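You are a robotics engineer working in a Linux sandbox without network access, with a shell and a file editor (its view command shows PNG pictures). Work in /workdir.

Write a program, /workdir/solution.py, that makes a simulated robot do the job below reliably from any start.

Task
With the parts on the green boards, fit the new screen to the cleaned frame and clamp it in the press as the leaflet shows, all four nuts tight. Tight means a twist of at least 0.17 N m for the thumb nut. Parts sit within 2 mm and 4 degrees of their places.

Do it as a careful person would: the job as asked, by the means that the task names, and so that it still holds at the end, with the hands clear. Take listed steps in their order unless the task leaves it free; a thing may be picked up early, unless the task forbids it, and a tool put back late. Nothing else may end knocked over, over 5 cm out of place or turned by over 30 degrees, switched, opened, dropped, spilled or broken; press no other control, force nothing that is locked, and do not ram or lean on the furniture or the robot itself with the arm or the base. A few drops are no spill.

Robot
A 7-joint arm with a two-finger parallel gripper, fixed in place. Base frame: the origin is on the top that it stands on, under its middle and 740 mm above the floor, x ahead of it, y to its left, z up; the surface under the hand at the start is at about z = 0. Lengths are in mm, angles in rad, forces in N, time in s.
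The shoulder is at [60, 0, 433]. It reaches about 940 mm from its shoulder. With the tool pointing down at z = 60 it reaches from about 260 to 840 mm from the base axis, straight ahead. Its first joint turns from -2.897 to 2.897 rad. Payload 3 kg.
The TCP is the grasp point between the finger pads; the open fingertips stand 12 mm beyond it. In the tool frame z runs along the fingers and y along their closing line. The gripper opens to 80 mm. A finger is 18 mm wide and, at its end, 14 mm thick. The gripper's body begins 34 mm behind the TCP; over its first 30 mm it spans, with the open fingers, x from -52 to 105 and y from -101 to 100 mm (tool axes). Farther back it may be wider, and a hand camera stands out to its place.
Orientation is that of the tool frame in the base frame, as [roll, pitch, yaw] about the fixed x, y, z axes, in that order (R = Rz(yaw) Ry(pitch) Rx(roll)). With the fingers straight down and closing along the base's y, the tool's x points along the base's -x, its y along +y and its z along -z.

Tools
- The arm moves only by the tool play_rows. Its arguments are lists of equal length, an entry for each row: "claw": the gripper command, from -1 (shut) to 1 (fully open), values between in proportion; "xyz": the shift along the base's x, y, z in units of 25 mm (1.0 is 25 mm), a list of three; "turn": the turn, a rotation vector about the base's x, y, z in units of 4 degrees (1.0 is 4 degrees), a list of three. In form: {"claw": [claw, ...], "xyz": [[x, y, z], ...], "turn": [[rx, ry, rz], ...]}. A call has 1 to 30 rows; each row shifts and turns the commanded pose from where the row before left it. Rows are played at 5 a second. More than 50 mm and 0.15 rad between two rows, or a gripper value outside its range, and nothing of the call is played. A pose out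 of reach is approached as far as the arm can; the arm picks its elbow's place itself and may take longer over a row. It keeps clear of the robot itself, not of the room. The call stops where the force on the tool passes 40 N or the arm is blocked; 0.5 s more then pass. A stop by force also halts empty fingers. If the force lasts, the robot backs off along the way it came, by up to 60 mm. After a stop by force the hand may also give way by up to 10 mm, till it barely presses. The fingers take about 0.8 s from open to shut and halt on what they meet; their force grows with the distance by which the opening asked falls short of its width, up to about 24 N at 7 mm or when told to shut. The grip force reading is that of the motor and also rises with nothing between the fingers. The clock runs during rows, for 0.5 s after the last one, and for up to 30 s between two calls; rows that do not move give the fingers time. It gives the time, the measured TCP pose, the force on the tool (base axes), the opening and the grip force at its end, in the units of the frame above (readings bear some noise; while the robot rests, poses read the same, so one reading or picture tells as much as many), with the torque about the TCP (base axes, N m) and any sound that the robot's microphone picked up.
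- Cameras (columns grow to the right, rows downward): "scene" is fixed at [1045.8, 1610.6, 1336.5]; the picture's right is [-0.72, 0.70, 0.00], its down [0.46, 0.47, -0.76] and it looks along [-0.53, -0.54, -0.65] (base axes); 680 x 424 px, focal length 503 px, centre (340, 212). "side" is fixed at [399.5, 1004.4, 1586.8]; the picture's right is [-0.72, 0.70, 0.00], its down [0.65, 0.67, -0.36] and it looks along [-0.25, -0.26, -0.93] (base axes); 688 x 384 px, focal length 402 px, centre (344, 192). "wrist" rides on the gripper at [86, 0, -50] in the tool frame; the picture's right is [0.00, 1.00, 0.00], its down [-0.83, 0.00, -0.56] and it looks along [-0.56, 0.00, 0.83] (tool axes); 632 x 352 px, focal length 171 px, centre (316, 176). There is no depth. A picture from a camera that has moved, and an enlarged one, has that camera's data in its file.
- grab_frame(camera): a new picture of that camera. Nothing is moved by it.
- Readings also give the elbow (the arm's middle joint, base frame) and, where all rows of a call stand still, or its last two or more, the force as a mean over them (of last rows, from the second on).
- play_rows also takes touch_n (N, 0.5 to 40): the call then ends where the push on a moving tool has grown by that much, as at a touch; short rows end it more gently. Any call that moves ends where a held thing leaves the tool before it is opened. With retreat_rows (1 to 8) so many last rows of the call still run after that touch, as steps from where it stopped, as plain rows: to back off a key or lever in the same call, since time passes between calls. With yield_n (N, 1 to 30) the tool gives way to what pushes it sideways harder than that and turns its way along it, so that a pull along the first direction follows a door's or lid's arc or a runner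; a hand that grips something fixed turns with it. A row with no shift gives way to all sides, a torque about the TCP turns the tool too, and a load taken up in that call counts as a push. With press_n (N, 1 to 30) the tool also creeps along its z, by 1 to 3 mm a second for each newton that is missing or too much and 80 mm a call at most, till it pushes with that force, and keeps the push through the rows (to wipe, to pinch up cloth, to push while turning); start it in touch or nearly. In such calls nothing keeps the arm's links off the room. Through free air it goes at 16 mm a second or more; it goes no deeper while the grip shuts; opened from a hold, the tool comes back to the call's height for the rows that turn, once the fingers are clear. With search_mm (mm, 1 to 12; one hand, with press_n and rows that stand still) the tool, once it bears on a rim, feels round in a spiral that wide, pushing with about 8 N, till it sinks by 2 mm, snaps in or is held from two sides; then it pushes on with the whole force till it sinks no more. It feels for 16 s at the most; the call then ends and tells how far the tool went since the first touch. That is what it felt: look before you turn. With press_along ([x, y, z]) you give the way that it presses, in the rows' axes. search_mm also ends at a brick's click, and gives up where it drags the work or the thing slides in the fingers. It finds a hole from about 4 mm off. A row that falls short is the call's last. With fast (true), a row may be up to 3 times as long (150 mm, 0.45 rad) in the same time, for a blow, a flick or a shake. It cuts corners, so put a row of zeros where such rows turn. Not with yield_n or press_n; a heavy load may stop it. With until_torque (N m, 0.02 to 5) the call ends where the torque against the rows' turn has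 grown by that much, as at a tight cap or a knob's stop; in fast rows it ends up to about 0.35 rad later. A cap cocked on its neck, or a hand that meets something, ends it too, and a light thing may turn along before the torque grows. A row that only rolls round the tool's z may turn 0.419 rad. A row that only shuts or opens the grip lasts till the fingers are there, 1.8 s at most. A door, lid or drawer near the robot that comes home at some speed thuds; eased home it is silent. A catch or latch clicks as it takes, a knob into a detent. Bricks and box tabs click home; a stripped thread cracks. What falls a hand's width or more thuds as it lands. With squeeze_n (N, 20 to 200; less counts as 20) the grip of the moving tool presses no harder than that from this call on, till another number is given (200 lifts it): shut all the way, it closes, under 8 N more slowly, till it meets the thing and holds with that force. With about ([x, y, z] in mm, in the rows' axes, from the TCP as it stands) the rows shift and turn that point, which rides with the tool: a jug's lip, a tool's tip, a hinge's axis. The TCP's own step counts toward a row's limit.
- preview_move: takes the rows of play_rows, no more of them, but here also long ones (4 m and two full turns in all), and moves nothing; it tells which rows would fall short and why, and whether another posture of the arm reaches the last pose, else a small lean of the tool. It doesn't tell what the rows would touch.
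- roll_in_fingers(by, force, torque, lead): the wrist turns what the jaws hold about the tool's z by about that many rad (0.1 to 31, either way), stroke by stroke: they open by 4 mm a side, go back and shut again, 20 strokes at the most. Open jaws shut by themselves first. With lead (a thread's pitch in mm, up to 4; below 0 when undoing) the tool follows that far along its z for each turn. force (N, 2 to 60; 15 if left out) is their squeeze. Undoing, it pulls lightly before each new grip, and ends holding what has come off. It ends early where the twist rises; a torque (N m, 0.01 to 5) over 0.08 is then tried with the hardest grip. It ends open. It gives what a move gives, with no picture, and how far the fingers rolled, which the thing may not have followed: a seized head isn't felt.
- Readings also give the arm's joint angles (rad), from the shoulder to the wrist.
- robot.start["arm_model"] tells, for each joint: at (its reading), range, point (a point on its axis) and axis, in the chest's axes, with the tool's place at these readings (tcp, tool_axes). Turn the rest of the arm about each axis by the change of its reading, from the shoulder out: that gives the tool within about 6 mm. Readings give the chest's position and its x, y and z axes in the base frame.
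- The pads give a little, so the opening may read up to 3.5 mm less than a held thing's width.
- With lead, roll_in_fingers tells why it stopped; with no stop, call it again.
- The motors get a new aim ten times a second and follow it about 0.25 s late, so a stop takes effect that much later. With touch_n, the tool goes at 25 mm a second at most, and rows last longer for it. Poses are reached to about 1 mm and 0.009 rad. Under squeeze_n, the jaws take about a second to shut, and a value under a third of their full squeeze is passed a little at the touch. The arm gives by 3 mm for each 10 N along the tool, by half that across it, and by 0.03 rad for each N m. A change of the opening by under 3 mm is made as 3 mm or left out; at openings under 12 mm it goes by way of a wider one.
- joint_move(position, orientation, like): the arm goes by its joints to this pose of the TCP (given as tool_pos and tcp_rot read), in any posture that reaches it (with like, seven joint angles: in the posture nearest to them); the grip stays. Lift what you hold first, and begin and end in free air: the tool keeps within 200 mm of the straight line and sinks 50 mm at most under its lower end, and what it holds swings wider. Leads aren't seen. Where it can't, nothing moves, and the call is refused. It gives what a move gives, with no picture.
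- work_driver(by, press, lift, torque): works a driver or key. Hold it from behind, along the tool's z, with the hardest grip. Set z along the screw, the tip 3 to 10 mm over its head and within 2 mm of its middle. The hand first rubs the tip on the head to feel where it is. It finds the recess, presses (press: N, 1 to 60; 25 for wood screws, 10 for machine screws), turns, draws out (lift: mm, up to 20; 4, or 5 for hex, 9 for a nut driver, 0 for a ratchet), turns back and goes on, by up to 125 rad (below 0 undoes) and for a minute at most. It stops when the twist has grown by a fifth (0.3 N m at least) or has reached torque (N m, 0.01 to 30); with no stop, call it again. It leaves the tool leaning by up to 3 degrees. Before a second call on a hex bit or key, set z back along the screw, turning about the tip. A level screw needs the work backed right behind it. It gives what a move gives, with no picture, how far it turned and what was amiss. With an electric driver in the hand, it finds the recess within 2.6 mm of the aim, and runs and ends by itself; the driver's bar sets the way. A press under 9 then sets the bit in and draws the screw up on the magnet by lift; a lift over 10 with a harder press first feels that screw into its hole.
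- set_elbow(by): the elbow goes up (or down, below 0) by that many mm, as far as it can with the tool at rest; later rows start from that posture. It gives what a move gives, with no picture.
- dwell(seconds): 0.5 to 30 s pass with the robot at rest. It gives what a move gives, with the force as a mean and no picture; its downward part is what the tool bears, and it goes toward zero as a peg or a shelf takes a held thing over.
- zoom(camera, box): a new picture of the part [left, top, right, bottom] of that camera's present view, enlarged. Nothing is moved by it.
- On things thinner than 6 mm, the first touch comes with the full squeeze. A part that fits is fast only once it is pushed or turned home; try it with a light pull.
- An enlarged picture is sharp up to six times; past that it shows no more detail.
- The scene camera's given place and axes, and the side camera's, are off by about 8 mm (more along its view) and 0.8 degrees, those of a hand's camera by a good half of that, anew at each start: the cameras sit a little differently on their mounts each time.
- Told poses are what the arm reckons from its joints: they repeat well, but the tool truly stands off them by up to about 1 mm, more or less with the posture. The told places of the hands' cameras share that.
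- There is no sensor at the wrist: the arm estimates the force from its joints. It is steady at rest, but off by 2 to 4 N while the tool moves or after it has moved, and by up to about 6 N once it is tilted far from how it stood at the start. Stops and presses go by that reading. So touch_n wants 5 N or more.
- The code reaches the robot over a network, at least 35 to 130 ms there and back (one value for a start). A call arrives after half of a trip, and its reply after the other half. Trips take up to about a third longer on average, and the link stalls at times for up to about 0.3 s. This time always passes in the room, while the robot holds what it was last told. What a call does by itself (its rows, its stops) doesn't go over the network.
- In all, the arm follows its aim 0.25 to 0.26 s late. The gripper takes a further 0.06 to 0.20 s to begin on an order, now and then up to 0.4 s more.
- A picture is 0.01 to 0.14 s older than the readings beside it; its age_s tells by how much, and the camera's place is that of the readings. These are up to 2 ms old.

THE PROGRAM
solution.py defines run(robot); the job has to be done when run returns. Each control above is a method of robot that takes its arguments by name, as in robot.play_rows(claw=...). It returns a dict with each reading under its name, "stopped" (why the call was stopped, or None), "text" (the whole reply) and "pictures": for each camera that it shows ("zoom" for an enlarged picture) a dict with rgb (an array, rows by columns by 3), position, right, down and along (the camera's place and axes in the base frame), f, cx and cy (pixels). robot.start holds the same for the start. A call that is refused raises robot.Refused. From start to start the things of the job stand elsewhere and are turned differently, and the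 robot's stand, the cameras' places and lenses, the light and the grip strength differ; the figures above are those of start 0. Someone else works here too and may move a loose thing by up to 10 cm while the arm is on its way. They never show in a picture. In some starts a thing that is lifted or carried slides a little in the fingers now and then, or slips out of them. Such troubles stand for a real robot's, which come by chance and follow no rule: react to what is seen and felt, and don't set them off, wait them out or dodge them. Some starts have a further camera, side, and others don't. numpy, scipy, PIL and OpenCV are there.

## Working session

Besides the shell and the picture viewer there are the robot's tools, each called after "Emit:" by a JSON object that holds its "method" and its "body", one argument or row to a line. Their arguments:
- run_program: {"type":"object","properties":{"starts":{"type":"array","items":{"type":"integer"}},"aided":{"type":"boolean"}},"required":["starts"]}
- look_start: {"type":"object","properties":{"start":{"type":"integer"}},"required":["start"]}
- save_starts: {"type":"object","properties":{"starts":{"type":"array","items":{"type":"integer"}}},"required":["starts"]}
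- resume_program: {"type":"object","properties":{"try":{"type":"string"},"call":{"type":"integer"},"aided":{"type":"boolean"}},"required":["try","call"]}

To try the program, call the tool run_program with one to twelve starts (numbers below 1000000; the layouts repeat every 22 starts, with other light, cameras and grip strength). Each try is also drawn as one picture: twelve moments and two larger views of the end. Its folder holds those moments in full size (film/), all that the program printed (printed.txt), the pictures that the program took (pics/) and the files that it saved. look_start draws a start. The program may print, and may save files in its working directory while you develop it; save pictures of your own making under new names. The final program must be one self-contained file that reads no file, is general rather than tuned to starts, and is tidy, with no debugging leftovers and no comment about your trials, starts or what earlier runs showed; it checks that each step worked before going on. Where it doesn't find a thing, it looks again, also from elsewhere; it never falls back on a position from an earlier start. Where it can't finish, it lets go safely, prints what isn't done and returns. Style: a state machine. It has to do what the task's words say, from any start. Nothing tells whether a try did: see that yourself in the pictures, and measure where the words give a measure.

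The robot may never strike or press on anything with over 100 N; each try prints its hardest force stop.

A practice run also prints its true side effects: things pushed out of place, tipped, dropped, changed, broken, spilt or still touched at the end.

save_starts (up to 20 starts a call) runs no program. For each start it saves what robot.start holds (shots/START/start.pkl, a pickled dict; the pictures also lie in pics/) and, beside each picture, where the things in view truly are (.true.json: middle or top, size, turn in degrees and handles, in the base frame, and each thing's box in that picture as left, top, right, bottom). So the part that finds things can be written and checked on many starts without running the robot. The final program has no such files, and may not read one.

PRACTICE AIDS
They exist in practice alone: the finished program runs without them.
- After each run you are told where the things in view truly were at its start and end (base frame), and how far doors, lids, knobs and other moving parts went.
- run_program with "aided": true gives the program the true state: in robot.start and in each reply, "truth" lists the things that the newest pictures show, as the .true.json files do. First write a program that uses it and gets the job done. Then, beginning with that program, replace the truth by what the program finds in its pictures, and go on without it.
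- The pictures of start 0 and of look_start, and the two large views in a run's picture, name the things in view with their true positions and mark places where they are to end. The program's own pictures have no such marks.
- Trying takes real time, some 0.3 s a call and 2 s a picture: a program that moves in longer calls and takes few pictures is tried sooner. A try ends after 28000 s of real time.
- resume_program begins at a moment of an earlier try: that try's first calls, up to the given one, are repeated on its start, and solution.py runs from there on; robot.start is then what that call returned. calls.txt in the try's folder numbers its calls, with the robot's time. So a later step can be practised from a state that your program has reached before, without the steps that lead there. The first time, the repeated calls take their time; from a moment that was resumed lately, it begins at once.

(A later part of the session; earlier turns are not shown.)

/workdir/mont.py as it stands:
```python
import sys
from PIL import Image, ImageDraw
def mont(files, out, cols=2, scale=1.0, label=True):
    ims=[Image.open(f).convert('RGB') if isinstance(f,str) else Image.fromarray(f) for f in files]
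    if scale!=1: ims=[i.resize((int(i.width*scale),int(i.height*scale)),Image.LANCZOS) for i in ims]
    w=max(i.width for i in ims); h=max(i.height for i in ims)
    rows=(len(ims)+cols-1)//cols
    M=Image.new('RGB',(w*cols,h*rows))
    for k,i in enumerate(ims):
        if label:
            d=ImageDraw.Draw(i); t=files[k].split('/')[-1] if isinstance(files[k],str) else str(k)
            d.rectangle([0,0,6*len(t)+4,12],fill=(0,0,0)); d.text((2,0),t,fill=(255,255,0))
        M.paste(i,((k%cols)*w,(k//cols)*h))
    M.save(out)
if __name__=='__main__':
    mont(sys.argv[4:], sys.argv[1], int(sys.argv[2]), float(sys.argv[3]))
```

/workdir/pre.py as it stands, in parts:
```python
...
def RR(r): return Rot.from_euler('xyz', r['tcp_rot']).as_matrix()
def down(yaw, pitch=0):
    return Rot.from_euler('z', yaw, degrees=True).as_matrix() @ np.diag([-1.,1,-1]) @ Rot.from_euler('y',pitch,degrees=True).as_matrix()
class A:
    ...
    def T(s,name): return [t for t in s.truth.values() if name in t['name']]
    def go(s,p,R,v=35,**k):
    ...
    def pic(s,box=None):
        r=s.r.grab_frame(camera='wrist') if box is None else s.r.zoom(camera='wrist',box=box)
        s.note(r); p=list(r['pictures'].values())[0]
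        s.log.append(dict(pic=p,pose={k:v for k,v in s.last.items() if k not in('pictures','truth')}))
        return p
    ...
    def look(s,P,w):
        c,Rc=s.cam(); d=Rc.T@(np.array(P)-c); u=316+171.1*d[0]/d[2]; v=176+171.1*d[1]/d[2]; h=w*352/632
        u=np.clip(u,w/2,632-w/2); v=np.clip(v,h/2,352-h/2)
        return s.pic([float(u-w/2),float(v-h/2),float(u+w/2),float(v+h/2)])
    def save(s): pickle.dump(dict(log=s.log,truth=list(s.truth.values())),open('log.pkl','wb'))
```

Emit:
{"method": "run_program", "body": {
  "starts": [0,1,2,3,4,5,6,7,8,9,10,11],
  "aided": true
}}

```text
start 0: the program ran to its end; ended at 7 s after 7 calls; force stops 0; side effects: none; picture: runs/005_start0/film.png
truly, at the start (base frame, mm): cleaned phone frame middle [680.0, 449.0, 17.0], turned -140.0 degrees; selfie camera middle [399.0, 128.0, 15.0], turned -135.0 degrees; earpiece middle [364.0, 93.0, 15.0], turned -135.0 degrees; replacement screen middle [730.0, 390.0, 14.0], turned -140.0 degrees; pressure pad middle [535.0, -5.0, 17.0], turned -45.0 degrees; press plate middle [802.0, 364.0, 29.0], turned -122.0 degrees; end stop middle [487.0, 237.0, 9.0], turned -176.0 degrees; end stop middle [451.0, -63.0, 13.0], turned 85.0 degrees; stop sleeve middle [528.0, 278.0, 8.0], turned -15.0 degrees; stop sleeve middle [609.0, 43.0, 8.0], turned 64.0 degrees; stop sleeve middle [478.0, 144.0, 8.0], turned -2.0 degrees; stop sleeve middle [615.0, 104.0, 8.0], turned -170.0 degrees; thumb nut middle [720.0, 110.0, 8.0], turned -21.0 degrees; thumb nut middle [772.0, 155.0, 8.0], turned -173.0 degrees; thumb nut middle [540.0, 346.0, 8.0], turned -110.0 degrees; thumb nut middle [437.0, 180.0, 12.0], turned -47.0 degrees
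truly, at the end (base frame, mm): cleaned phone frame middle [680.0, 449.0, 17.0], turned -140.0 degrees; replacement screen middle [730.0, 390.0, 14.0], turned -140.0 degrees; pressure pad middle [535.0, -5.0, 17.0], turned -45.0 degrees; press plate middle [802.0, 364.0, 29.0], turned -122.0 degrees; end stop middle [487.0, 237.0, 9.0], turned -176.0 degrees; end stop middle [451.0, -63.0, 13.0], turned 85.0 degrees; stop sleeve middle [609.0, 43.0, 8.0], turned 64.0 degrees; stop sleeve middle [478.0, 144.0, 8.0], turned -2.0 degrees; stop sleeve middle [615.0, 104.0, 8.0], turned -170.0 degrees; thumb nut middle [720.0, 110.0, 8.0], turned -21.0 degrees; thumb nut middle [772.0, 155.0, 8.0], turned -173.0 degrees; thumb nut middle [540.0, 346.0, 8.0], turned -110.0 degrees; thumb nut middle [437.0, 180.0, 12.0], turned -47.0 degrees; narrow green parts board middle [744.0, 373.0, 7.0], turned -140.0 degrees; leaflet middle [816.0, -2.0, 133.0], turned -135.0 degrees
6.644002437591553

start 1: the program ran to its end; ended at 7 s after 7 calls; force stops 0; side effects: none; picture: runs/005_start1/film.png
truly, at the start (base frame, mm): cleaned phone frame middle [625.0, 561.0, 17.0], turned -126.0 degrees; earpiece middle [389.0, 196.0, 15.0], turned -133.0 degrees; fingerprint reader middle [481.0, 34.0, 7.0], turned 109.0 degrees; replacement screen middle [688.0, 514.0, 14.0], turned -126.0 degrees; pressure pad middle [563.0, 104.0, 17.0], turned -43.0 degrees; press plate middle [719.0, 394.0, 28.0], turned 68.0 degrees; end stop middle [486.0, 464.0, 9.0], turned -66.0 degrees; end stop middle [451.0, 69.0, 14.0], turned -26.0 degrees; stop sleeve middle [589.0, -9.0, 8.0], turned 79.0 degrees; stop sleeve middle [386.0, 351.0, 8.0], turned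 -46.0 degrees; stop sleeve middle [493.0, 410.0, 8.0], turned -82.0 degrees; stop sleeve middle [442.0, 268.0, 13.0], turned 81.0 degrees; thumb nut middle [554.0, 358.0, 8.0], turned 75.0 degrees; thumb nut middle [685.0, 183.0, 8.0], turned 19.0 degrees; thumb nut middle [274.0, 225.0, 8.0], turned 77.0 degrees; thumb nut middle [658.0, -74.0, 8.0], turned 157.0 degrees
truly, at the end (base frame, mm): cleaned phone frame middle [625.0, 561.0, 17.0], turned -126.0 degrees; fingerprint reader middle [481.0, 34.0, 7.0], turned 109.0 degrees; replacement screen middle [688.0, 514.0, 14.0], turned -126.0 degrees; pressure pad middle [563.0, 104.0, 17.0], turned -43.0 degrees; press plate middle [719.0, 394.0, 28.0], turned 68.0 degrees; end stop middle [486.0, 464.0, 9.0], turned -66.0 degrees; end stop middle [451.0, 69.0, 14.0], turned -26.0 degrees; stop sleeve middle [589.0, -9.0, 8.0], turned 79.0 degrees; thumb nut middle [685.0, 183.0, 8.0], turned 19.0 degrees; thumb nut middle [658.0, -74.0, 8.0], turned 157.0 degrees; narrow green parts board middle [706.0, 501.0, 7.0], turned -126.0 degrees; leaflet middle [850.0, 113.0, 133.0], turned -134.0 degrees
7.1464972496032715

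start 2: the program ran to its end; ended at 6 s after 7 calls; force stops 0; side effects: none; picture: runs/005_start2/film.png
truly, at the start (base frame, mm): cleaned phone frame middle [215.0, 680.0, 17.0], turned -93.0 degrees; selfie camera middle [190.0, 216.0, 15.0], turned -90.0 degrees; earpiece middle [190.0, 166.0, 15.0], turned -90.0 degrees; fingerprint reader middle [331.0, 22.0, 7.0], turned 2.0 degrees; replacement screen middle [293.0, 676.0, 15.0], turned -93.0 degrees; pressure pad middle [380.0, 220.0, 17.0], turned 0.0 degrees; press plate middle [347.0, 728.0, 30.0], turned -53.0 degrees; end stop middle [374.0, 429.0, 9.0], turned 52.0 degrees; end stop middle [312.0, 127.0, 14.0], turned 79.0 degrees; stop sleeve middle [199.0, 310.0, 8.0], turned 19.0 degrees; stop sleeve middle [207.0, 79.0, 13.0], turned 64.0 degrees; stop sleeve middle [403.0, 362.0, 8.0], turned -135.0 degrees; stop sleeve middle [418.0, 316.0, 8.0], turned -116.0 degrees; thumb nut middle [405.0, 541.0, 8.0], turned -21.0 degrees; thumb nut middle [521.0, 126.0, 8.0], turned -90.0 degrees; thumb nut middle [182.0, 366.0, 8.0], turned 55.0 degrees
truly, at the end (base frame, mm): cleaned phone frame middle [215.0, 680.0, 17.0], turned -93.0 degrees; fingerprint reader middle [331.0, 22.0, 7.0], turned 2.0 degrees; replacement screen middle [293.0, 676.0, 15.0], turned -93.0 degrees; pressure pad middle [380.0, 220.0, 17.0], turned 0.0 degrees; press plate middle [347.0, 728.0, 30.0], turned -53.0 degrees; end stop middle [374.0, 429.0, 9.0], turned 52.0 degrees; end stop middle [312.0, 127.0, 14.0], turned 79.0 degrees; stop sleeve middle [403.0, 362.0, 8.0], turned -135.0 degrees; stop sleeve middle [418.0, 316.0, 8.0], turned -116.0 degrees; thumb nut middle [405.0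, 541.0, 8.0], turned -21.0 degrees; thumb nut middle [521.0, 126.0, 8.0], turned -90.0 degrees; thumb nut middle [182.0, 366.0, 8.0], turned 55.0 degrees; thumb nut middle [114.0, 419.0, 8.0], turned 139.0 degrees; narrow green parts board middle [315.0, 675.0, 7.0], turned -93.0 degrees; leaflet middle [579.0, 425.0, 133.0], turned -90.0 degrees
6.267026424407959

start 3: the program ran to its end; ended at 7 s after 7 calls; force stops 0; side effects: none; picture: runs/005_start3/film.png
truly, at the start (base frame, mm): cleaned phone frame middle [111.0, 723.0, 17.0], turned -76.0 degrees; replacement screen middle [187.0, 742.0, 14.0], turned -76.0 degrees; pressure pad middle [382.0, 325.0, 17.0], turned 0.0 degrees; press plate middle [261.0, 795.0, 29.0], turned -126.0 degrees; end stop middle [402.0, 208.0, 14.0], turned 35.0 degrees; end stop middle [315.0, 202.0, 14.0], turned 25.0 degrees; stop sleeve middle [447.0, 617.0, 8.0], turned 159.0 degrees; stop sleeve middle [398.0, 542.0, 8.0], turned -91.0 degrees; thumb nut middle [411.0, 463.0, 8.0], turned 109.0 degrees; thumb nut middle [140.0, 533.0, 8.0], turned -88.0 degrees; thumb nut middle [555.0, 264.0, 8.0], turned -153.0 degrees; thumb nut middle [379.0, 406.0, 8.0], turned -129.0 degrees; camera glass middle [415.0, 85.0, 15.0], turned -90.0 degrees; board cover plate middle [340.0, 107.0, 14.0], turned -90.0 degrees; wide green parts board middle [310.0, 273.0, 7.0], turned -90.0 degrees; leaflet middle [579.0, 525.0, 133.0], turned -90.0 degrees
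truly, at the end (base frame, mm): cleaned phone frame middle [111.0, 723.0, 17.0], turned -76.0 degrees; fingerprint reader middle [263.0, 283.0, 7.0], turned -57.0 degrees; replacement screen middle [187.0, 742.0, 14.0], turned -76.0 degrees; pressure pad middle [382.0, 325.0, 17.0], turned 0.0 degrees; press plate middle [261.0, 795.0, 29.0], turned -126.0 degrees; end stop middle [402.0, 208.0, 14.0], turned 35.0 degrees; end stop middle [315.0, 202.0, 14.0], turned 25.0 degrees; stop sleeve middle [447.0, 617.0, 8.0], turned 159.0 degrees; stop sleeve middle [398.0, 542.0, 8.0], turned -91.0 degrees; thumb nut middle [411.0, 463.0, 8.0], turned 109.0 degrees; thumb nut middle [140.0, 533.0, 8.0], turned -88.0 degrees; thumb nut middle [555.0, 264.0, 8.0], turned -153.0 degrees; thumb nut middle [379.0, 406.0, 8.0], turned -129.0 degrees; narrow green parts board middle [208.0, 747.0, 7.0], turned -76.0 degrees; leaflet middle [579.0, 525.0, 133.0], turned -90.0 degrees
6.803205728530884

start 4: the program ran to its end; ended at 7 s after 7 calls; force stops 0; side effects: none; picture: runs/005_start4/film.png
truly, at the start (base frame, mm): cleaned phone frame middle [625.0, 434.0, 17.0], turned -149.0 degrees; selfie camera middle [293.0, 93.0, 15.0], turned -135.0 degrees; fingerprint reader middle [453.0, 26.0, 2.0], turned -97.0 degrees; replacement screen middle [666.0, 368.0, 21.0], turned -148.0 degrees; pressure pad middle [429.0, -40.0, 17.0], turned -45.0 degrees; press plate middle [776.0, 362.0, 23.0], turned 113.0 degrees; end stop middle [559.0, 50.0, 9.0], turned 98.0 degrees; end stop middle [398.0, -124.0, 14.0], turned 115.0 degrees; stop sleeve middle [397.0, 235.0, 8.0], turned -90.0 degrees; stop sleeve middle [355.0, 134.0, 8.0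], turned 118.0 degrees; stop sleeve middle [320.0, 82.0, 13.0], turned 133.0 degrees; thumb nut middle [647.0, 137.0, 8.0], turned 129.0 degrees; thumb nut middle [391.0, 67.0, 10.0], turned 69.0 degrees; thumb nut middle [510.0, -8.0, 8.0], turned 11.0 degrees; thumb nut middle [254.0, 192.0, 8.0], turned 168.0 degrees; camera glass middle [283.0, -233.0, 15.0], turned -135.0 degrees
truly, at the end (base frame, mm): cleaned phone frame middle [625.0, 434.0, 17.0], turned -149.0 degrees; fingerprint reader middle [453.0, 26.0, 2.0], turned -97.0 degrees; replacement screen middle [666.0, 368.0, 21.0], turned -148.0 degrees; pressure pad middle [429.0, -40.0, 17.0], turned -45.0 degrees; press plate middle [776.0, 362.0, 23.0], turned 113.0 degrees; end stop middle [559.0, 50.0, 9.0], turned 98.0 degrees; end stop middle [398.0, -124.0, 14.0], turned 115.0 degrees; thumb nut middle [647.0, 137.0, 8.0], turned 129.0 degrees; thumb nut middle [391.0, 67.0, 10.0], turned 69.0 degrees; thumb nut middle [510.0, -8.0, 8.0], turned 11.0 degrees; thumb nut middle [254.0, 192.0, 8.0], turned 168.0 degrees; narrow green parts board middle [677.0, 349.0, 7.0], turned -149.0 degrees; leaflet middle [710.0, -26.0, 133.0], turned -137.0 degrees
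7.320986270904541

start 5: the program ran to its end; ended at 8 s after 7 calls; force stops 0; side effects: none; picture: runs/005_start5/film.png
truly, at the start (base frame, mm): cleaned phone frame middle [628.0, 414.0, 17.0], turned -147.0 degrees; earpiece middle [258.0, 57.0, 15.0], turned -135.0 degrees; replacement screen middle [670.0, 348.0, 14.0], turned -147.0 degrees; pressure pad middle [429.0, -40.0, 17.0], turned -45.0 degrees; press plate middle [707.0, 312.0, 30.0], turned -172.0 degrees; end stop middle [364.0, 153.0, 9.0], turned 46.0 degrees; end stop middle [400.0, -107.0, 14.0], turned 50.0 degrees; stop sleeve middle [303.0, -36.0, 13.0], turned -152.0 degrees; stop sleeve middle [361.0, -54.0, 13.0], turned 92.0 degrees; stop sleeve middle [504.0, 40.0, 8.0], turned 105.0 degrees; thumb nut middle [214.0, 284.0, 8.0], turned 83.0 degrees; thumb nut middle [201.0, -17.0, 13.0], turned 42.0 degrees; thumb nut middle [348.0, 255.0, 8.0], turned 90.0 degrees; thumb nut middle [281.0, 199.0, 8.0], turned -43.0 degrees
truly, at the end (base frame, mm): cleaned phone frame middle [628.0, 414.0, 17.0], turned -147.0 degrees; replacement screen middle [670.0, 348.0, 14.0], turned -147.0 degrees; pressure pad middle [429.0, -40.0, 17.0], turned -45.0 degrees; press plate middle [707.0, 312.0, 30.0], turned -172.0 degrees; end stop middle [364.0, 153.0, 9.0], turned 46.0 degrees; end stop middle [400.0, -107.0, 14.0], turned 50.0 degrees; stop sleeve middle [592.0, 59.0, 8.0], turned 108.0 degrees; stop sleeve middle [303.0, -36.0, 13.0], turned -152.0 degrees; stop sleeve middle [361.0, -54.0, 13.0], turned 92.0 degrees; stop sleeve middle [504.0, 40.0, 8.0], turned 105.0 degrees; thumb nut middle [348.0, 255.0, 8.0], turned 90.0 degrees; narrow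 green parts board middle [682.0, 330.0, 7.0], turned -147.0 degrees; leaflet middle [710.0, -38.0, 133.0], turned -135.0 degrees
6.798111915588379

start 6: the program ran to its end; ended at 8 s after 7 calls; force stops 0; side effects: none; picture: runs/005_start6/film.png
truly, at the start (base frame, mm): cleaned phone frame middle [657.0, 547.0, 17.0], turned -133.0 degrees; fingerprint reader middle [354.0, 234.0, 2.0], turned -148.0 degrees; replacement screen middle [714.0, 494.0, 14.0], turned -133.0 degrees; pressure pad middle [535.0, 66.0, 17.0], turned -45.0 degrees; press plate middle [756.0, 465.0, 30.0], turned 49.0 degrees; end stop middle [530.0, -74.0, 9.0], turned -161.0 degrees; end stop middle [649.0, 142.0, 9.0], turned -95.0 degrees; stop sleeve middle [433.0, 353.0, 8.0], turned 45.0 degrees; stop sleeve middle [283.0, 97.0, 7.0], turned -49.0 degrees; stop sleeve middle [435.0, 252.0, 8.0], turned 144.0 degrees; stop sleeve middle [602.0, 84.0, 8.0], turned -29.0 degrees; thumb nut middle [544.0, 364.0, 8.0], turned 13.0 degrees; thumb nut middle [462.0, 278.0, 8.0], turned -44.0 degrees; thumb nut middle [285.0, 245.0, 8.0], turned -146.0 degrees; thumb nut middle [363.0, 304.0, 8.0], turned 14.0 degrees
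truly, at the end (base frame, mm): cleaned phone frame middle [657.0, 547.0, 17.0], turned -133.0 degrees; replacement screen middle [714.0, 494.0, 14.0], turned -133.0 degrees; pressure pad middle [535.0, 66.0, 17.0], turned -45.0 degrees; press plate middle [756.0, 465.0, 30.0], turned 49.0 degrees; end stop middle [530.0, -74.0, 9.0], turned -161.0 degrees; end stop middle [649.0, 142.0, 9.0], turned -95.0 degrees; stop sleeve middle [602.0, 84.0, 8.0], turned -29.0 degrees; thumb nut middle [544.0, 364.0, 8.0], turned 13.0 degrees; thumb nut middle [462.0, 278.0, 8.0], turned -44.0 degrees; thumb nut middle [363.0, 304.0, 8.0], turned 14.0 degrees; narrow green parts board middle [730.0, 479.0, 7.0], turned -133.0 degrees; leaflet middle [816.0, 68.0, 133.0], turned -135.0 degrees
7.134458065032959

start 7: the program ran to its end; ended at 7 s after 7 calls; force stops 0; side effects: none; picture: runs/005_start7/film.png
truly, at the start (base frame, mm): cleaned phone frame middle [663.0, 550.0, 17.0], turned -138.0 degrees; selfie camera middle [364.0, 234.0, 15.0], turned -135.0 degrees; earpiece middle [329.0, 199.0, 15.0], turned -135.0 degrees; replacement screen middle [715.0, 492.0, 14.0], turned -138.0 degrees; pressure pad middle [500.0, 101.0, 17.0], turned -45.0 degrees; press plate middle [691.0, 382.0, 29.0], turned -174.0 degrees; end stop middle [516.0, 175.0, 8.0], turned -144.0 degrees; end stop middle [555.0, -83.0, 9.0], turned 142.0 degrees; stop sleeve middle [455.0, 73.0, 13.0], turned -69.0 degrees; stop sleeve middle [339.0, 124.0, 13.0], turned -119.0 degrees; stop sleeve middle [277.0, 93.0, 7.0], turned 136.0 degrees; thumb nut middle [534.0, 470.0, 8.0], turned -112.0 degrees; thumb nut middle [634.0, 163.0, 8.0], turned 151.0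 degrees; thumb nut middle [409.0, 365.0, 8.0], turned -5.0 degrees; thumb nut middle [286.0, 254.0, 8.0], turned -99.0 degrees; wide green parts board middle [412.0, 115.0, 7.0], turned -135.0 degrees
truly, at the end (base frame, mm): cleaned phone frame middle [663.0, 550.0, 17.0], turned -138.0 degrees; replacement screen middle [715.0, 492.0, 14.0], turned -138.0 degrees; pressure pad middle [500.0, 101.0, 17.0], turned -45.0 degrees; press plate middle [691.0, 382.0, 29.0], turned -174.0 degrees; end stop middle [516.0, 175.0, 8.0], turned -144.0 degrees; end stop middle [555.0, -83.0, 9.0], turned 142.0 degrees; stop sleeve middle [455.0, 73.0, 13.0], turned -69.0 degrees; thumb nut middle [534.0, 470.0, 8.0], turned -112.0 degrees; thumb nut middle [634.0, 163.0, 8.0], turned 151.0 degrees; thumb nut middle [409.0, 365.0, 8.0], turned -5.0 degrees; thumb nut middle [286.0, 254.0, 8.0], turned -99.0 degrees; narrow green parts board middle [729.0, 475.0, 7.0], turned -138.0 degrees; leaflet middle [773.0, 116.0, 133.0], turned -135.0 degrees
7.895886659622192

start 8: the program ran to its end; ended at 7 s after 7 calls; force stops 0; side effects: none; picture: runs/005_start8/film.png
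truly, at the start (base frame, mm): cleaned phone frame middle [223.0, 739.0, 17.0], turned -92.0 degrees; selfie camera middle [192.0, 323.0, 15.0], turned -90.0 degrees; earpiece middle [192.0, 273.0, 15.0], turned -90.0 degrees; replacement screen middle [300.0, 737.0, 14.0], turned -92.0 degrees; pressure pad middle [382.0, 325.0, 17.0], turned 0.0 degrees; press plate middle [381.0, 780.0, 29.0], turned -148.0 degrees; end stop middle [212.0, 420.0, 9.0], turned -50.0 degrees; end stop middle [317.0, 248.0, 14.0], turned -77.0 degrees; stop sleeve middle [269.0, 610.0, 7.0], turned 74.0 degrees; thumb nut middle [216.0, 534.0, 8.0], turned 146.0 degrees; thumb nut middle [394.0, 527.0, 8.0], turned -141.0 degrees; thumb nut middle [402.0, 450.0, 8.0], turned 110.0 degrees; wide green parts board middle [310.0, 273.0, 7.0], turned -90.0 degrees; leaflet middle [579.0, 525.0, 133.0], turned -90.0 degrees; board cover plate middle [308.0, 85.0, 14.0], turned -88.0 degrees; green main board middle [238.0, 91.0, 15.0], turned -88.0 degrees
truly, at the end (base frame, mm): cleaned phone frame middle [223.0, 739.0, 17.0], turned -92.0 degrees; fingerprint reader middle [383.0, 96.0, 7.0], turned -158.0 degrees; replacement screen middle [300.0, 737.0, 14.0], turned -92.0 degrees; pressure pad middle [382.0, 325.0, 17.0], turned 0.0 degrees; press plate middle [381.0, 780.0, 29.0], turned -148.0 degrees; end stop middle [212.0, 420.0, 9.0], turned -50.0 degrees; end stop middle [317.0, 248.0, 14.0], turned -77.0 degrees; stop sleeve middle [269.0, 610.0, 7.0], turned 74.0 degrees; thumb nut middle [216.0, 534.0, 8.0], turned 146.0 degrees; thumb nut middle [394.0, 527.0, 8.0], turned -141.0 degrees; thumb nut middle [402.0, 450.0, 8.0], turned 110.0 degrees; narrow green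 parts board middle [322.0, 736.0, 7.0], turned -92.0 degrees; leaflet middle [579.0, 525.0, 133.0], turned -90.0 degrees
6.4382500648498535

start 9: the program ran to its end; ended at 6 s after 7 calls; force stops 0; side effects: none; picture: runs/005_start9/film.png
truly, at the start (base frame, mm): cleaned phone frame middle [571.0, 475.0, 17.0], turned -135.0 degrees; earpiece middle [293.0, 93.0, 15.0], turned -135.0 degrees; replacement screen middle [626.0, 420.0, 14.0], turned -135.0 degrees; pressure pad middle [465.0, -5.0, 17.0], turned -45.0 degrees; press plate middle [660.0, 376.0, 30.0], turned -6.0 degrees; end stop middle [334.0, -7.0, 14.0], turned -172.0 degrees; end stop middle [619.0, 88.0, 9.0], turned 125.0 degrees; stop sleeve middle [385.0, -146.0, 7.0], turned -57.0 degrees; stop sleeve middle [256.0, 225.0, 8.0], turned -162.0 degrees; stop sleeve middle [526.0, -153.0, 8.0], turned -146.0 degrees; stop sleeve middle [472.0, 331.0, 8.0], turned -109.0 degrees; thumb nut middle [665.0, 138.0, 8.0], turned -53.0 degrees; thumb nut middle [398.0, 181.0, 8.0], turned 125.0 degrees; thumb nut middle [449.0, 214.0, 8.0], turned 97.0 degrees; thumb nut middle [343.0, 84.0, 13.0], turned -61.0 degrees; wide green parts board middle [377.0, 9.0, 7.0], turned -135.0 degrees
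truly, at the end (base frame, mm): cleaned phone frame middle [571.0, 475.0, 17.0], turned -135.0 degrees; fingerprint reader middle [505.0, 95.0, 14.0], turned -26.0 degrees; replacement screen middle [626.0, 420.0, 14.0], turned -135.0 degrees; pressure pad middle [465.0, -5.0, 17.0], turned -45.0 degrees; press plate middle [660.0, 376.0, 30.0], turned -6.0 degrees; end stop middle [334.0, -7.0, 14.0], turned -172.0 degrees; end stop middle [619.0, 88.0, 9.0], turned 125.0 degrees; stop sleeve middle [385.0, -146.0, 7.0], turned -57.0 degrees; stop sleeve middle [526.0, -153.0, 8.0], turned -146.0 degrees; thumb nut middle [665.0, 138.0, 8.0], turned -53.0 degrees; thumb nut middle [398.0, 181.0, 8.0], turned 125.0 degrees; thumb nut middle [449.0, 214.0, 8.0], turned 97.0 degrees; thumb nut middle [343.0, 84.0, 13.0], turned -61.0 degrees; narrow green parts board middle [642.0, 405.0, 7.0], turned -135.0 degrees; leaflet middle [737.0, -4.0, 133.0], turned -133.0 degrees
6.6704535484313965

start 10: the program ran to its end; ended at 7 s after 7 calls; force stops 0; side effects: none; picture: runs/005_start10/film.png
truly, at the start (base frame, mm): cleaned phone frame middle [177.0, 783.0, 17.0], turned -90.0 degrees; replacement screen middle [255.0, 782.0, 15.0], turned -90.0 degrees; pressure pad middle [332.0, 375.0, 17.0], turned 0.0 degrees; press plate middle [303.0, 713.0, 29.0], turned 88.0 degrees; end stop middle [484.0, 299.0, 9.0], turned 60.0 degrees; end stop middle [43.0, 381.0, 9.0], turned -176.0 degrees; stop sleeve middle [13.0, 533.0, 8.0], turned -124.0 degrees; stop sleeve middle [157.0, 495.0, 8.0], turned 160.0 degrees; stop sleeve middle [91.0, 447.0, 8.0], turned -132.0 degrees; thumb nut middle [375.0, 315.0, 13.0], turned 106.0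 degrees; thumb nut middle [383.0, 604.0, 8.0], turned 53.0 degrees; thumb nut middle [278.0, 312.0, 13.0], turned 74.0 degrees
truly, at the end (base frame, mm): cleaned phone frame middle [177.0, 783.0, 17.0], turned -90.0 degrees; replacement screen middle [255.0, 782.0, 15.0], turned -90.0 degrees; pressure pad middle [332.0, 375.0, 17.0], turned 0.0 degrees; press plate middle [303.0, 713.0, 29.0], turned 88.0 degrees; end stop middle [484.0, 299.0, 9.0], turned 60.0 degrees; end stop middle [43.0, 381.0, 9.0], turned -176.0 degrees; stop sleeve middle [340.0, 514.0, 8.0], turned -27.0 degrees; thumb nut middle [375.0, 315.0, 13.0], turned 106.0 degrees; thumb nut middle [383.0, 604.0, 8.0], turned 53.0 degrees; thumb nut middle [278.0, 312.0, 13.0], turned 74.0 degrees; thumb nut middle [276.0, 260.0, 13.0], turned 149.0 degrees; narrow green parts board middle [277.0, 782.0, 7.0], turned -90.0 degrees; leaflet middle [529.0, 575.0, 133.0], turned -90.0 degrees
7.295242786407471

start 11: the program ran to its end; ended at 8 s after 7 calls; force stops 0; side effects: none; picture: runs/005_start11/film.png
truly, at the start (base frame, mm): cleaned phone frame middle [563.0, 472.0, 17.0], turned -120.0 degrees; selfie camera middle [364.0, 163.0, 15.0], turned -135.0 degrees; earpiece middle [329.0, 128.0, 15.0], turned -135.0 degrees; replacement screen middle [630.0, 433.0, 14.0], turned -120.0 degrees; pressure pad middle [500.0, 30.0, 17.0], turned -45.0 degrees; press plate middle [761.0, 448.0, 25.0], turned -100.0 degrees; end stop middle [627.0, 162.0, 9.0], turned 129.0 degrees; end stop middle [526.0, -120.0, 9.0], turned -40.0 degrees; stop sleeve middle [591.0, 118.0, 8.0], turned 26.0 degrees; stop sleeve middle [387.0, 243.0, 8.0], turned -51.0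 degrees; stop sleeve middle [649.0, 88.0, 8.0], turned 3.0 degrees; thumb nut middle [342.0, 329.0, 8.0], turned -60.0 degrees; thumb nut middle [445.0, 251.0, 8.0], turned -50.0 degrees; thumb nut middle [299.0, 370.0, 8.0], turned 139.0 degrees; thumb nut middle [602.0, 60.0, 8.0], turned 114.0 degrees; camera glass middle [341.0, -170.0, 15.0], turned -133.0 degrees
truly, at the end (base frame, mm): cleaned phone frame middle [563.0, 472.0, 17.0], turned -120.0 degrees; replacement screen middle [630.0, 433.0, 14.0], turned -120.0 degrees; pressure pad middle [500.0, 30.0, 17.0], turned -45.0 degrees; press plate middle [761.0, 448.0, 25.0], turned -100.0 degrees; end stop middle [627.0, 162.0, 9.0], turned 129.0 degrees; end stop middle [526.0, -120.0, 9.0], turned -40.0 degrees; stop sleeve middle [591.0, 118.0, 8.0], turned 26.0 degrees; stop sleeve middle [649.0, 88.0, 8.0], turned 3.0 degrees; thumb nut middle [342.0, 329.0, 8.0], turned -60.0 degrees; thumb nut middle [445.0, 251.0, 8.0], turned -50.0 degrees; thumb nut middle [299.0, 370.0, 8.0], turned 139.0 degrees; thumb nut middle [602.0, 60.0, 8.0], turned 114.0 degrees; narrow green parts board middle [649.0, 422.0, 7.0], turned -120.0 degrees; leaflet middle [780.0, 33.0, 133.0], turned -135.0 degrees
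7.3724260330200195
```

```bash
cd /workdir; ls runs; ls runs/005*; cat runs/005*/printed.txt
```

```text
002_start0
003_start0
004_start0
005_start0
005_start1
005_start10
005_start11
005_start2
005_start3
005_start4
005_start5
005_start6
005_start7
005_start8
005_start9
runs/005_start0:
calls.txt
film
film.png
log.pkl
pics
printed.txt
solution.py

runs/005_start1:
calls.txt
film
film.png
log.pkl
pics
printed.txt
solution.py

runs/005_start10:
calls.txt
film
film.png
log.pkl
pics
printed.txt
solution.py

runs/005_start11:
calls.txt
film
film.png
log.pkl
pics
printed.txt
solution.py

runs/005_start2:
calls.txt
film
film.png
log.pkl
pics
printed.txt
solution.py

runs/005_start3:
calls.txt
film
film.png
log.pkl
pics
printed.txt
solution.py

runs/005_start4:
calls.txt
film
film.png
log.pkl
pics
printed.txt
solution.py

runs/005_start5:
calls.txt
film
film.png
log.pkl
pics
printed.txt
solution.py

runs/005_start6:
calls.txt
film
film.png
log.pkl
pics
printed.txt
solution.py

runs/005_start7:
calls.txt
film
film.png
log.pkl
pics
printed.txt
solution.py

runs/005_start8:
calls.txt
film
film.png
log.pkl
pics
printed.txt
solution.py

runs/005_start9:
calls.txt
film
film.png
log.pkl
pics
printed.txt
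solution.py
6.644002437591553
7.1464972496032715
7.295242786407471
7.3724260330200195
6.267026424407959
6.803205728530884
7.320986270904541
6.798111915588379
7.134458065032959
7.895886659622192
6.4382500648498535
6.6704535484313965
```

```bash
cd /workdir; cat > ortho.py <<'EOF'
import numpy as np, cv2, pickle
def proj(p,P):
    d=P-np.asarray(p['position']); z=d@np.asarray(p['along'])
    return np.stack([p['cx']+p['f']*(d@np.asarray(p['right']))/z-.5, p['cy']+p['f']*(d@np.asarray(p['down']))/z-.5],-1), z
def ortho(pics,c,ex,ey,xr,yr,res,z=0):
    xs=np.arange(xr[0],xr[1],res); ys=np.arange(yr[1],yr[0],-res)
    X,Y=np.meshgrid(xs,ys); P=c+X[...,None]*ex+Y[...,None]*ey; P[...,2]=z
    out=np.zeros(X.shape+(3,),np.uint8); best=np.full(X.shape,1e9)
    for p in pics:
        uv,zz=proj(p,P); h,w=p['rgb'].shape[:2]
        ok=(zz>0)&(uv[...,0]>0)&(uv[...,0]<w-1)&(uv[...,1]>0)&(uv[...,1]<h-1)
        d=np.linalg.norm(P-np.asarray(p['position']),axis=-1); ok&=d<best
        im=cv2.remap(p['rgb'],uv[...,0].astype('f4'),uv[...,1].astype('f4'),cv2.INTER_CUBIC)
        out[ok]=im[ok]; best[ok]=d[ok]
    return out
EOF
python3 - <<'EOF'
from ortho import *
from mont import mont
ims=[]
for i in range(12):
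    L=pickle.load(open(f'runs/005_start{i}/log.pkl','rb'))
    pad=[t for t in L['truth'] if 'pad' in t['name']][0]; yaw=round(pad['yaw']/45)*45
    f=np.array([np.cos(np.radians(yaw)),np.sin(np.radians(yaw)),0]); u=np.array([-f[1],f[0],0])
    c=np.array(pad['centre'])*[1,1,0]-f*70
    ims.append(ortho([l['pic'] for l in L['log']],c,u,-f,(-260,640),(-240,240),1.0,10))
mont(ims[:6],'v/a.png',2,1); mont(ims[6:],'v/b.png',2,1)
EOF
```

```text
(no output)
```

View /workdir/v/a.png

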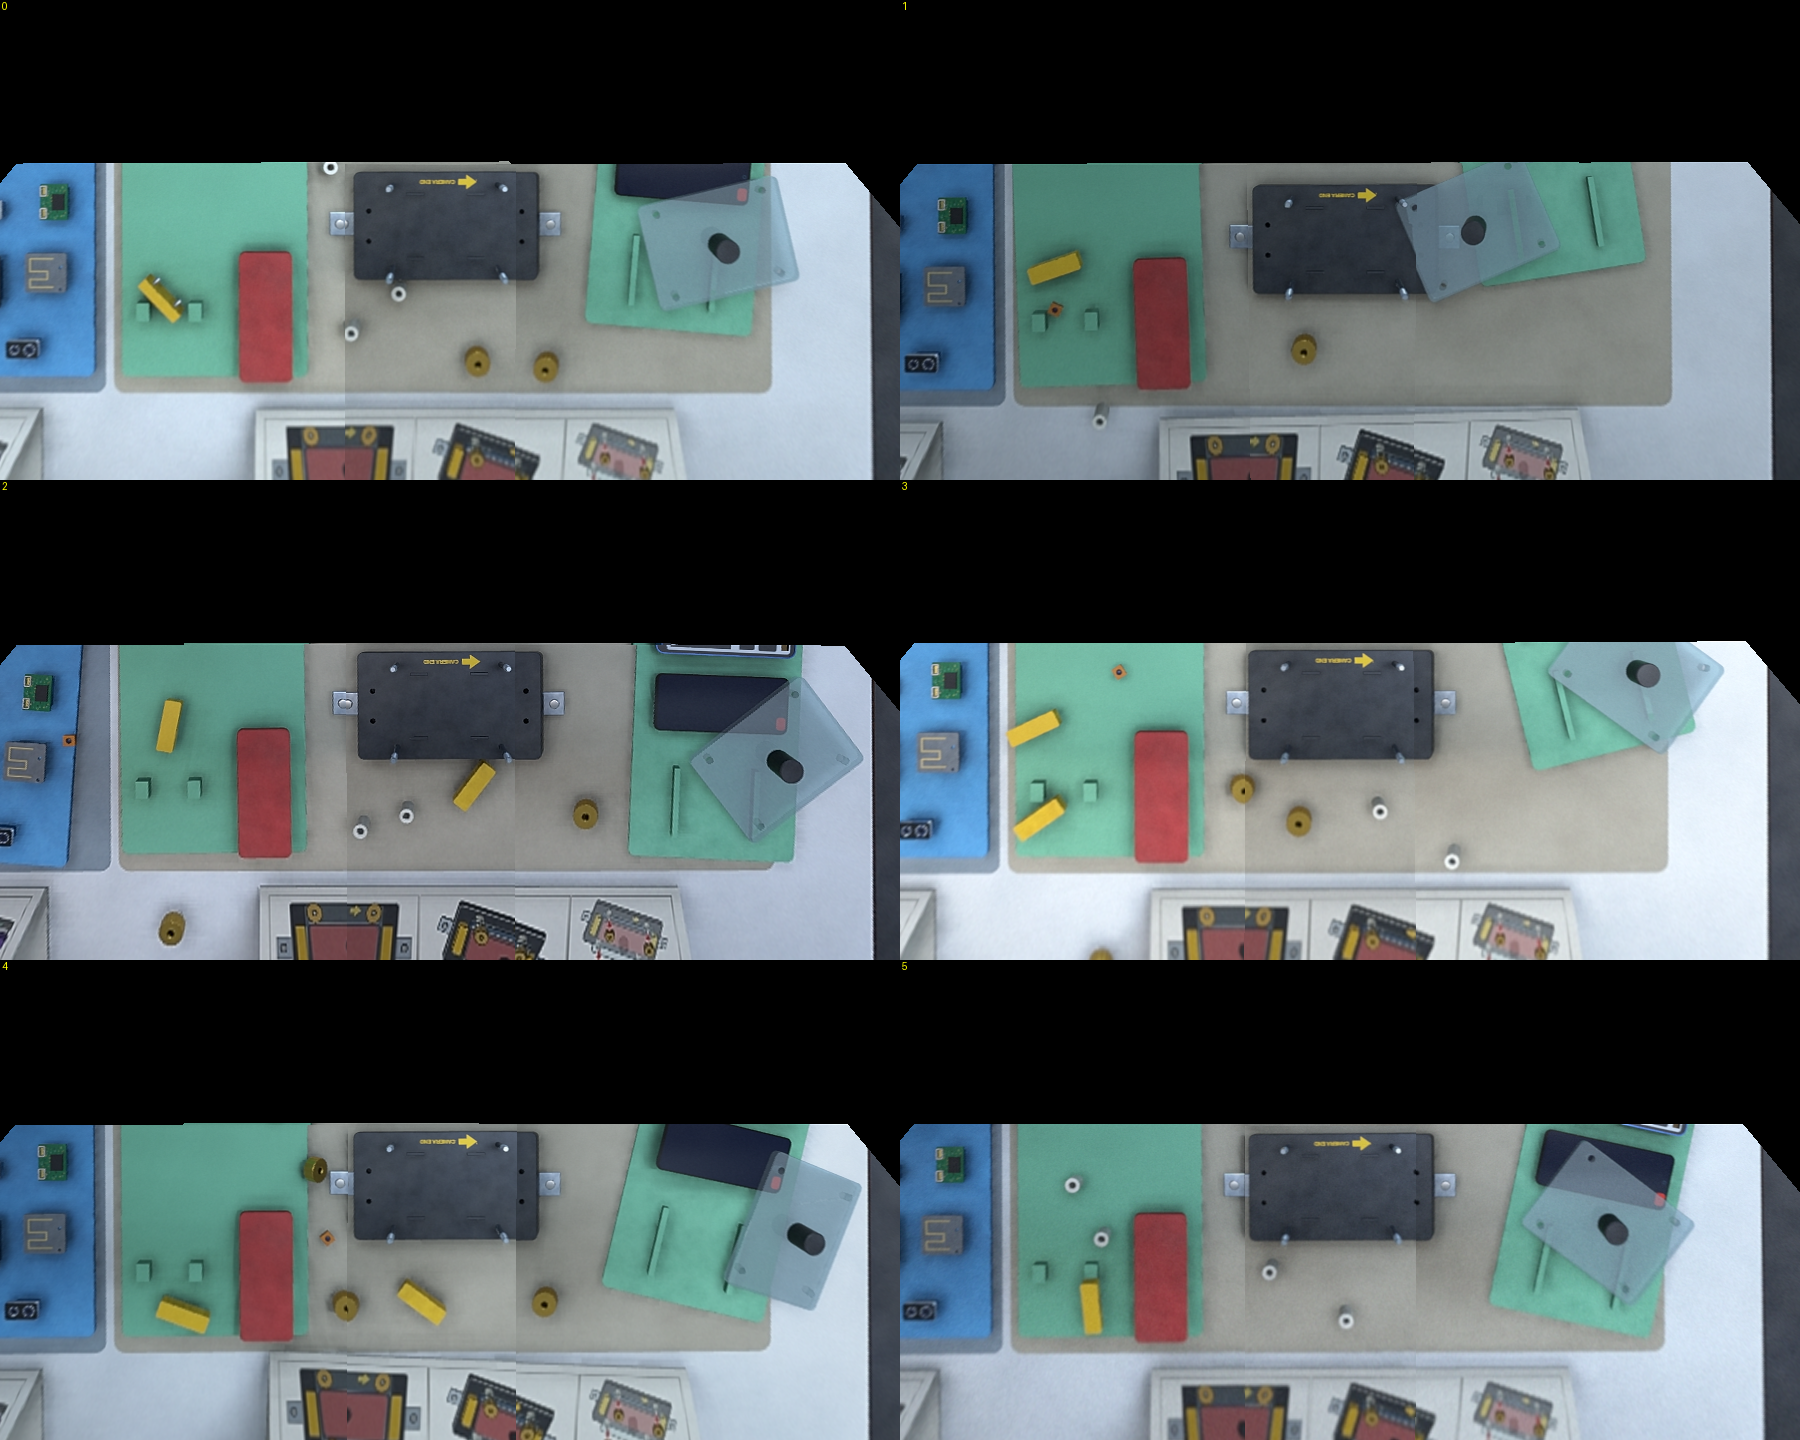

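View /workdir/v/b.png

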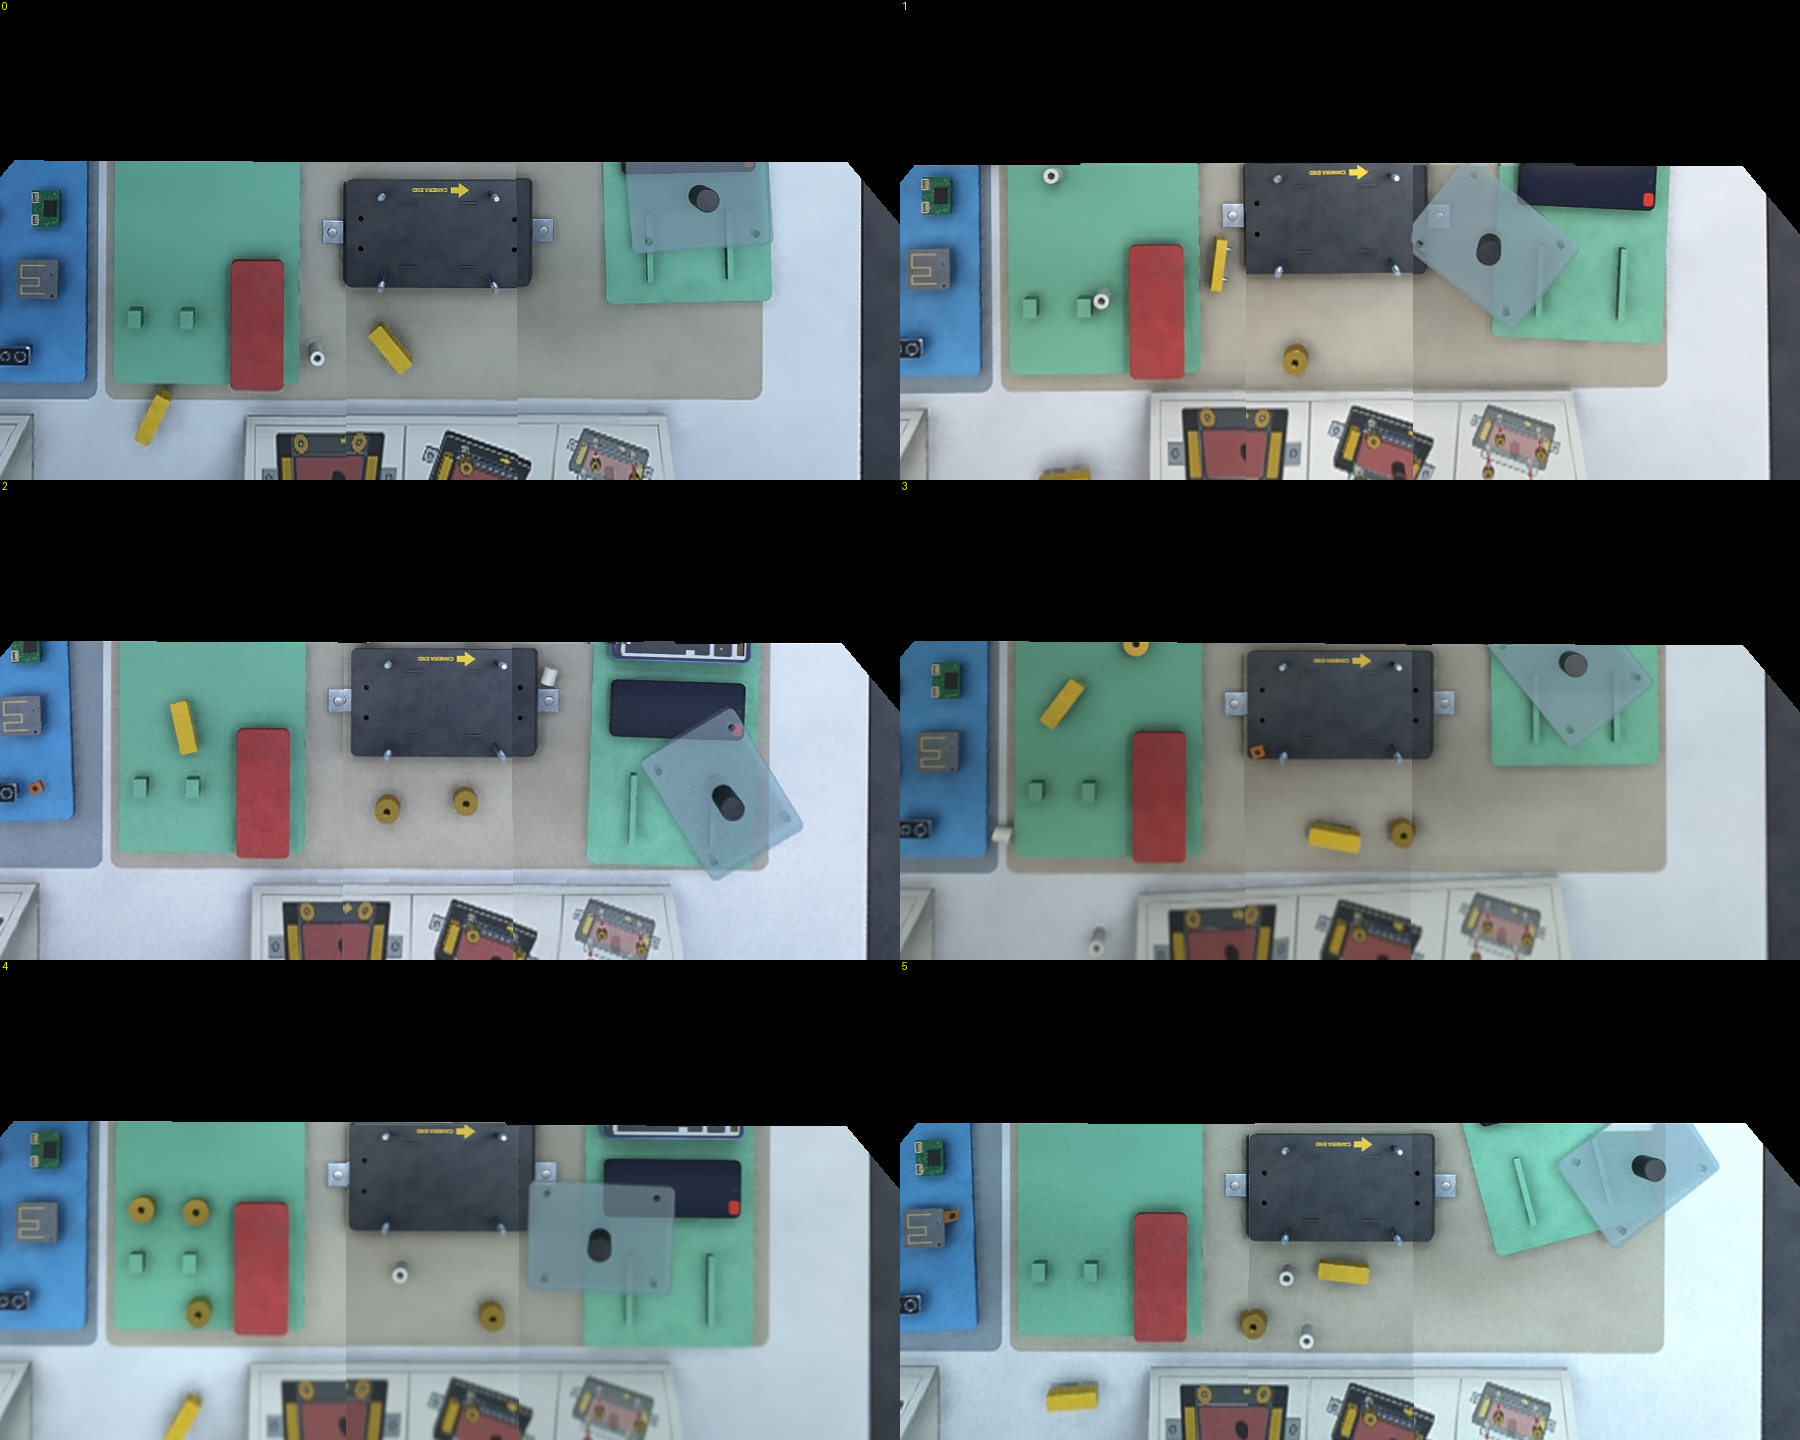

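```bash
cd /workdir; cat pre.py > solution.py; cat >> solution.py <<'EOF'
def view(a,P,yaw,pitch,dist,mm):
    R=down(yaw,pitch); al=R@np.array([-.5621,0,.827])
    a.go(np.array(P)-al*dist-R@np.array([85.4,0,-50.8]),R)
    return a.look(P,max(105,171.1*mm/dist))
def run(robot):
    a=A(robot)
    press=np.array([561,286,12.])
    a.pic()
    fr=a.T('frame')[0]['centre']
    view(a,press,-45,34,190,280)
    for y,p in((-45,0),(0,0),(45,0),(90,0),(45,34),(0,20)):
        view(a,press,y,p,200,280)
    view(a,fr,-48,34,160,160)
    view(a,fr,0,0,170,170)
    view(a,fr,42,0,170,170)
    view(a,fr,90,0,170,170)
    view(a,[715,492,14],42,0,170,170)
    view(a,[715,492,14],-48,34,170,170)
    view(a,[691,382,20],-48,34,200,280)
    view(a,[691,382,20],20,0,200,280)
    view(a,[516,175,8],-45,34,150,80)
    view(a,[516,175,8],-45,0,170,80)
    view(a,[516,175,8],45,0,170,80)
    view(a,[350,215,15],0,0,160,80)
    view(a,[350,215,15],70,0,160,80)
    view(a,[409,365,8],45,0,160,80)
    view(a,[455,73,13],0,0,160,80)
    a.pic()
    a.claw=-1; a.go(a.last['tool_pos'],RR(a.last)); a.pic(); a.pic([211,150,421,267])
    a.save()
EOF
```

```text
(no output)
```

Emit:
{"method": "run_program", "body": {
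  "starts": [7],
  "aided": true
}}

```text
start 7: the program ran to its end; ended at 48 s after 49 calls; force stops 0; side effects: none; picture: runs/006_start7/film.png
truly, at the start (base frame, mm): cleaned phone frame middle [663.0, 550.0, 17.0], turned -138.0 degrees; selfie camera middle [364.0, 234.0, 15.0], turned -135.0 degrees; earpiece middle [329.0, 199.0, 15.0], turned -135.0 degrees; replacement screen middle [715.0, 492.0, 14.0], turned -138.0 degrees; pressure pad middle [500.0, 101.0, 17.0], turned -45.0 degrees; press plate middle [691.0, 382.0, 29.0], turned -174.0 degrees; end stop middle [516.0, 175.0, 8.0], turned -144.0 degrees; end stop middle [555.0, -83.0, 9.0], turned 142.0 degrees; stop sleeve middle [455.0, 73.0, 13.0], turned -69.0 degrees; stop sleeve middle [339.0, 124.0, 13.0], turned -119.0 degrees; stop sleeve middle [277.0, 93.0, 7.0], turned 136.0 degrees; thumb nut middle [534.0, 470.0, 8.0], turned -112.0 degrees; thumb nut middle [634.0, 163.0, 8.0], turned 151.0 degrees; thumb nut middle [409.0, 365.0, 8.0], turned -5.0 degrees; thumb nut middle [286.0, 254.0, 8.0], turned -99.0 degrees; wide green parts board middle [412.0, 115.0, 7.0], turned -135.0 degrees
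truly, at the end (base frame, mm): cleaned phone frame middle [663.0, 550.0, 17.0], turned -138.0 degrees; selfie camera middle [364.0, 234.0, 15.0], turned -135.0 degrees; replacement screen middle [715.0, 492.0, 14.0], turned -138.0 degrees; pressure pad middle [500.0, 101.0, 17.0], turned -45.0 degrees; press plate middle [691.0, 382.0, 29.0], turned -174.0 degrees; end stop middle [516.0, 175.0, 8.0], turned -144.0 degrees; end stop middle [555.0, -83.0, 9.0], turned 142.0 degrees; stop sleeve middle [455.0, 73.0, 13.0], turned -69.0 degrees; stop sleeve middle [339.0, 124.0, 13.0], turned -119.0 degrees; thumb nut middle [534.0, 470.0, 8.0], turned -112.0 degrees; thumb nut middle [634.0, 163.0, 8.0], turned 151.0 degrees; thumb nut middle [409.0, 365.0, 8.0], turned -5.0 degrees; thumb nut middle [286.0, 254.0, 8.0], turned -99.0 degrees; wide green parts board middle [412.0, 115.0, 7.0], turned -135.0 degrees; board cover plate middle [316.0, -23.0, 14.0], turned -135.0 degrees; green main board middle [272.0, 32.0, 15.0], turned -135.0 degrees
```

```bash
cd /workdir; python3 - <<'EOF'
import pickle
from mont import mont
L=pickle.load(open('runs/006_start7/log.pkl','rb'))
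ims=[l['pic']['rgb'] for l in L['log']]
mont(ims[1:13],'v/a.png',3,1); mont(ims[13:],'v/b.png',3,1)
EOF
```

```text
(no output)
```

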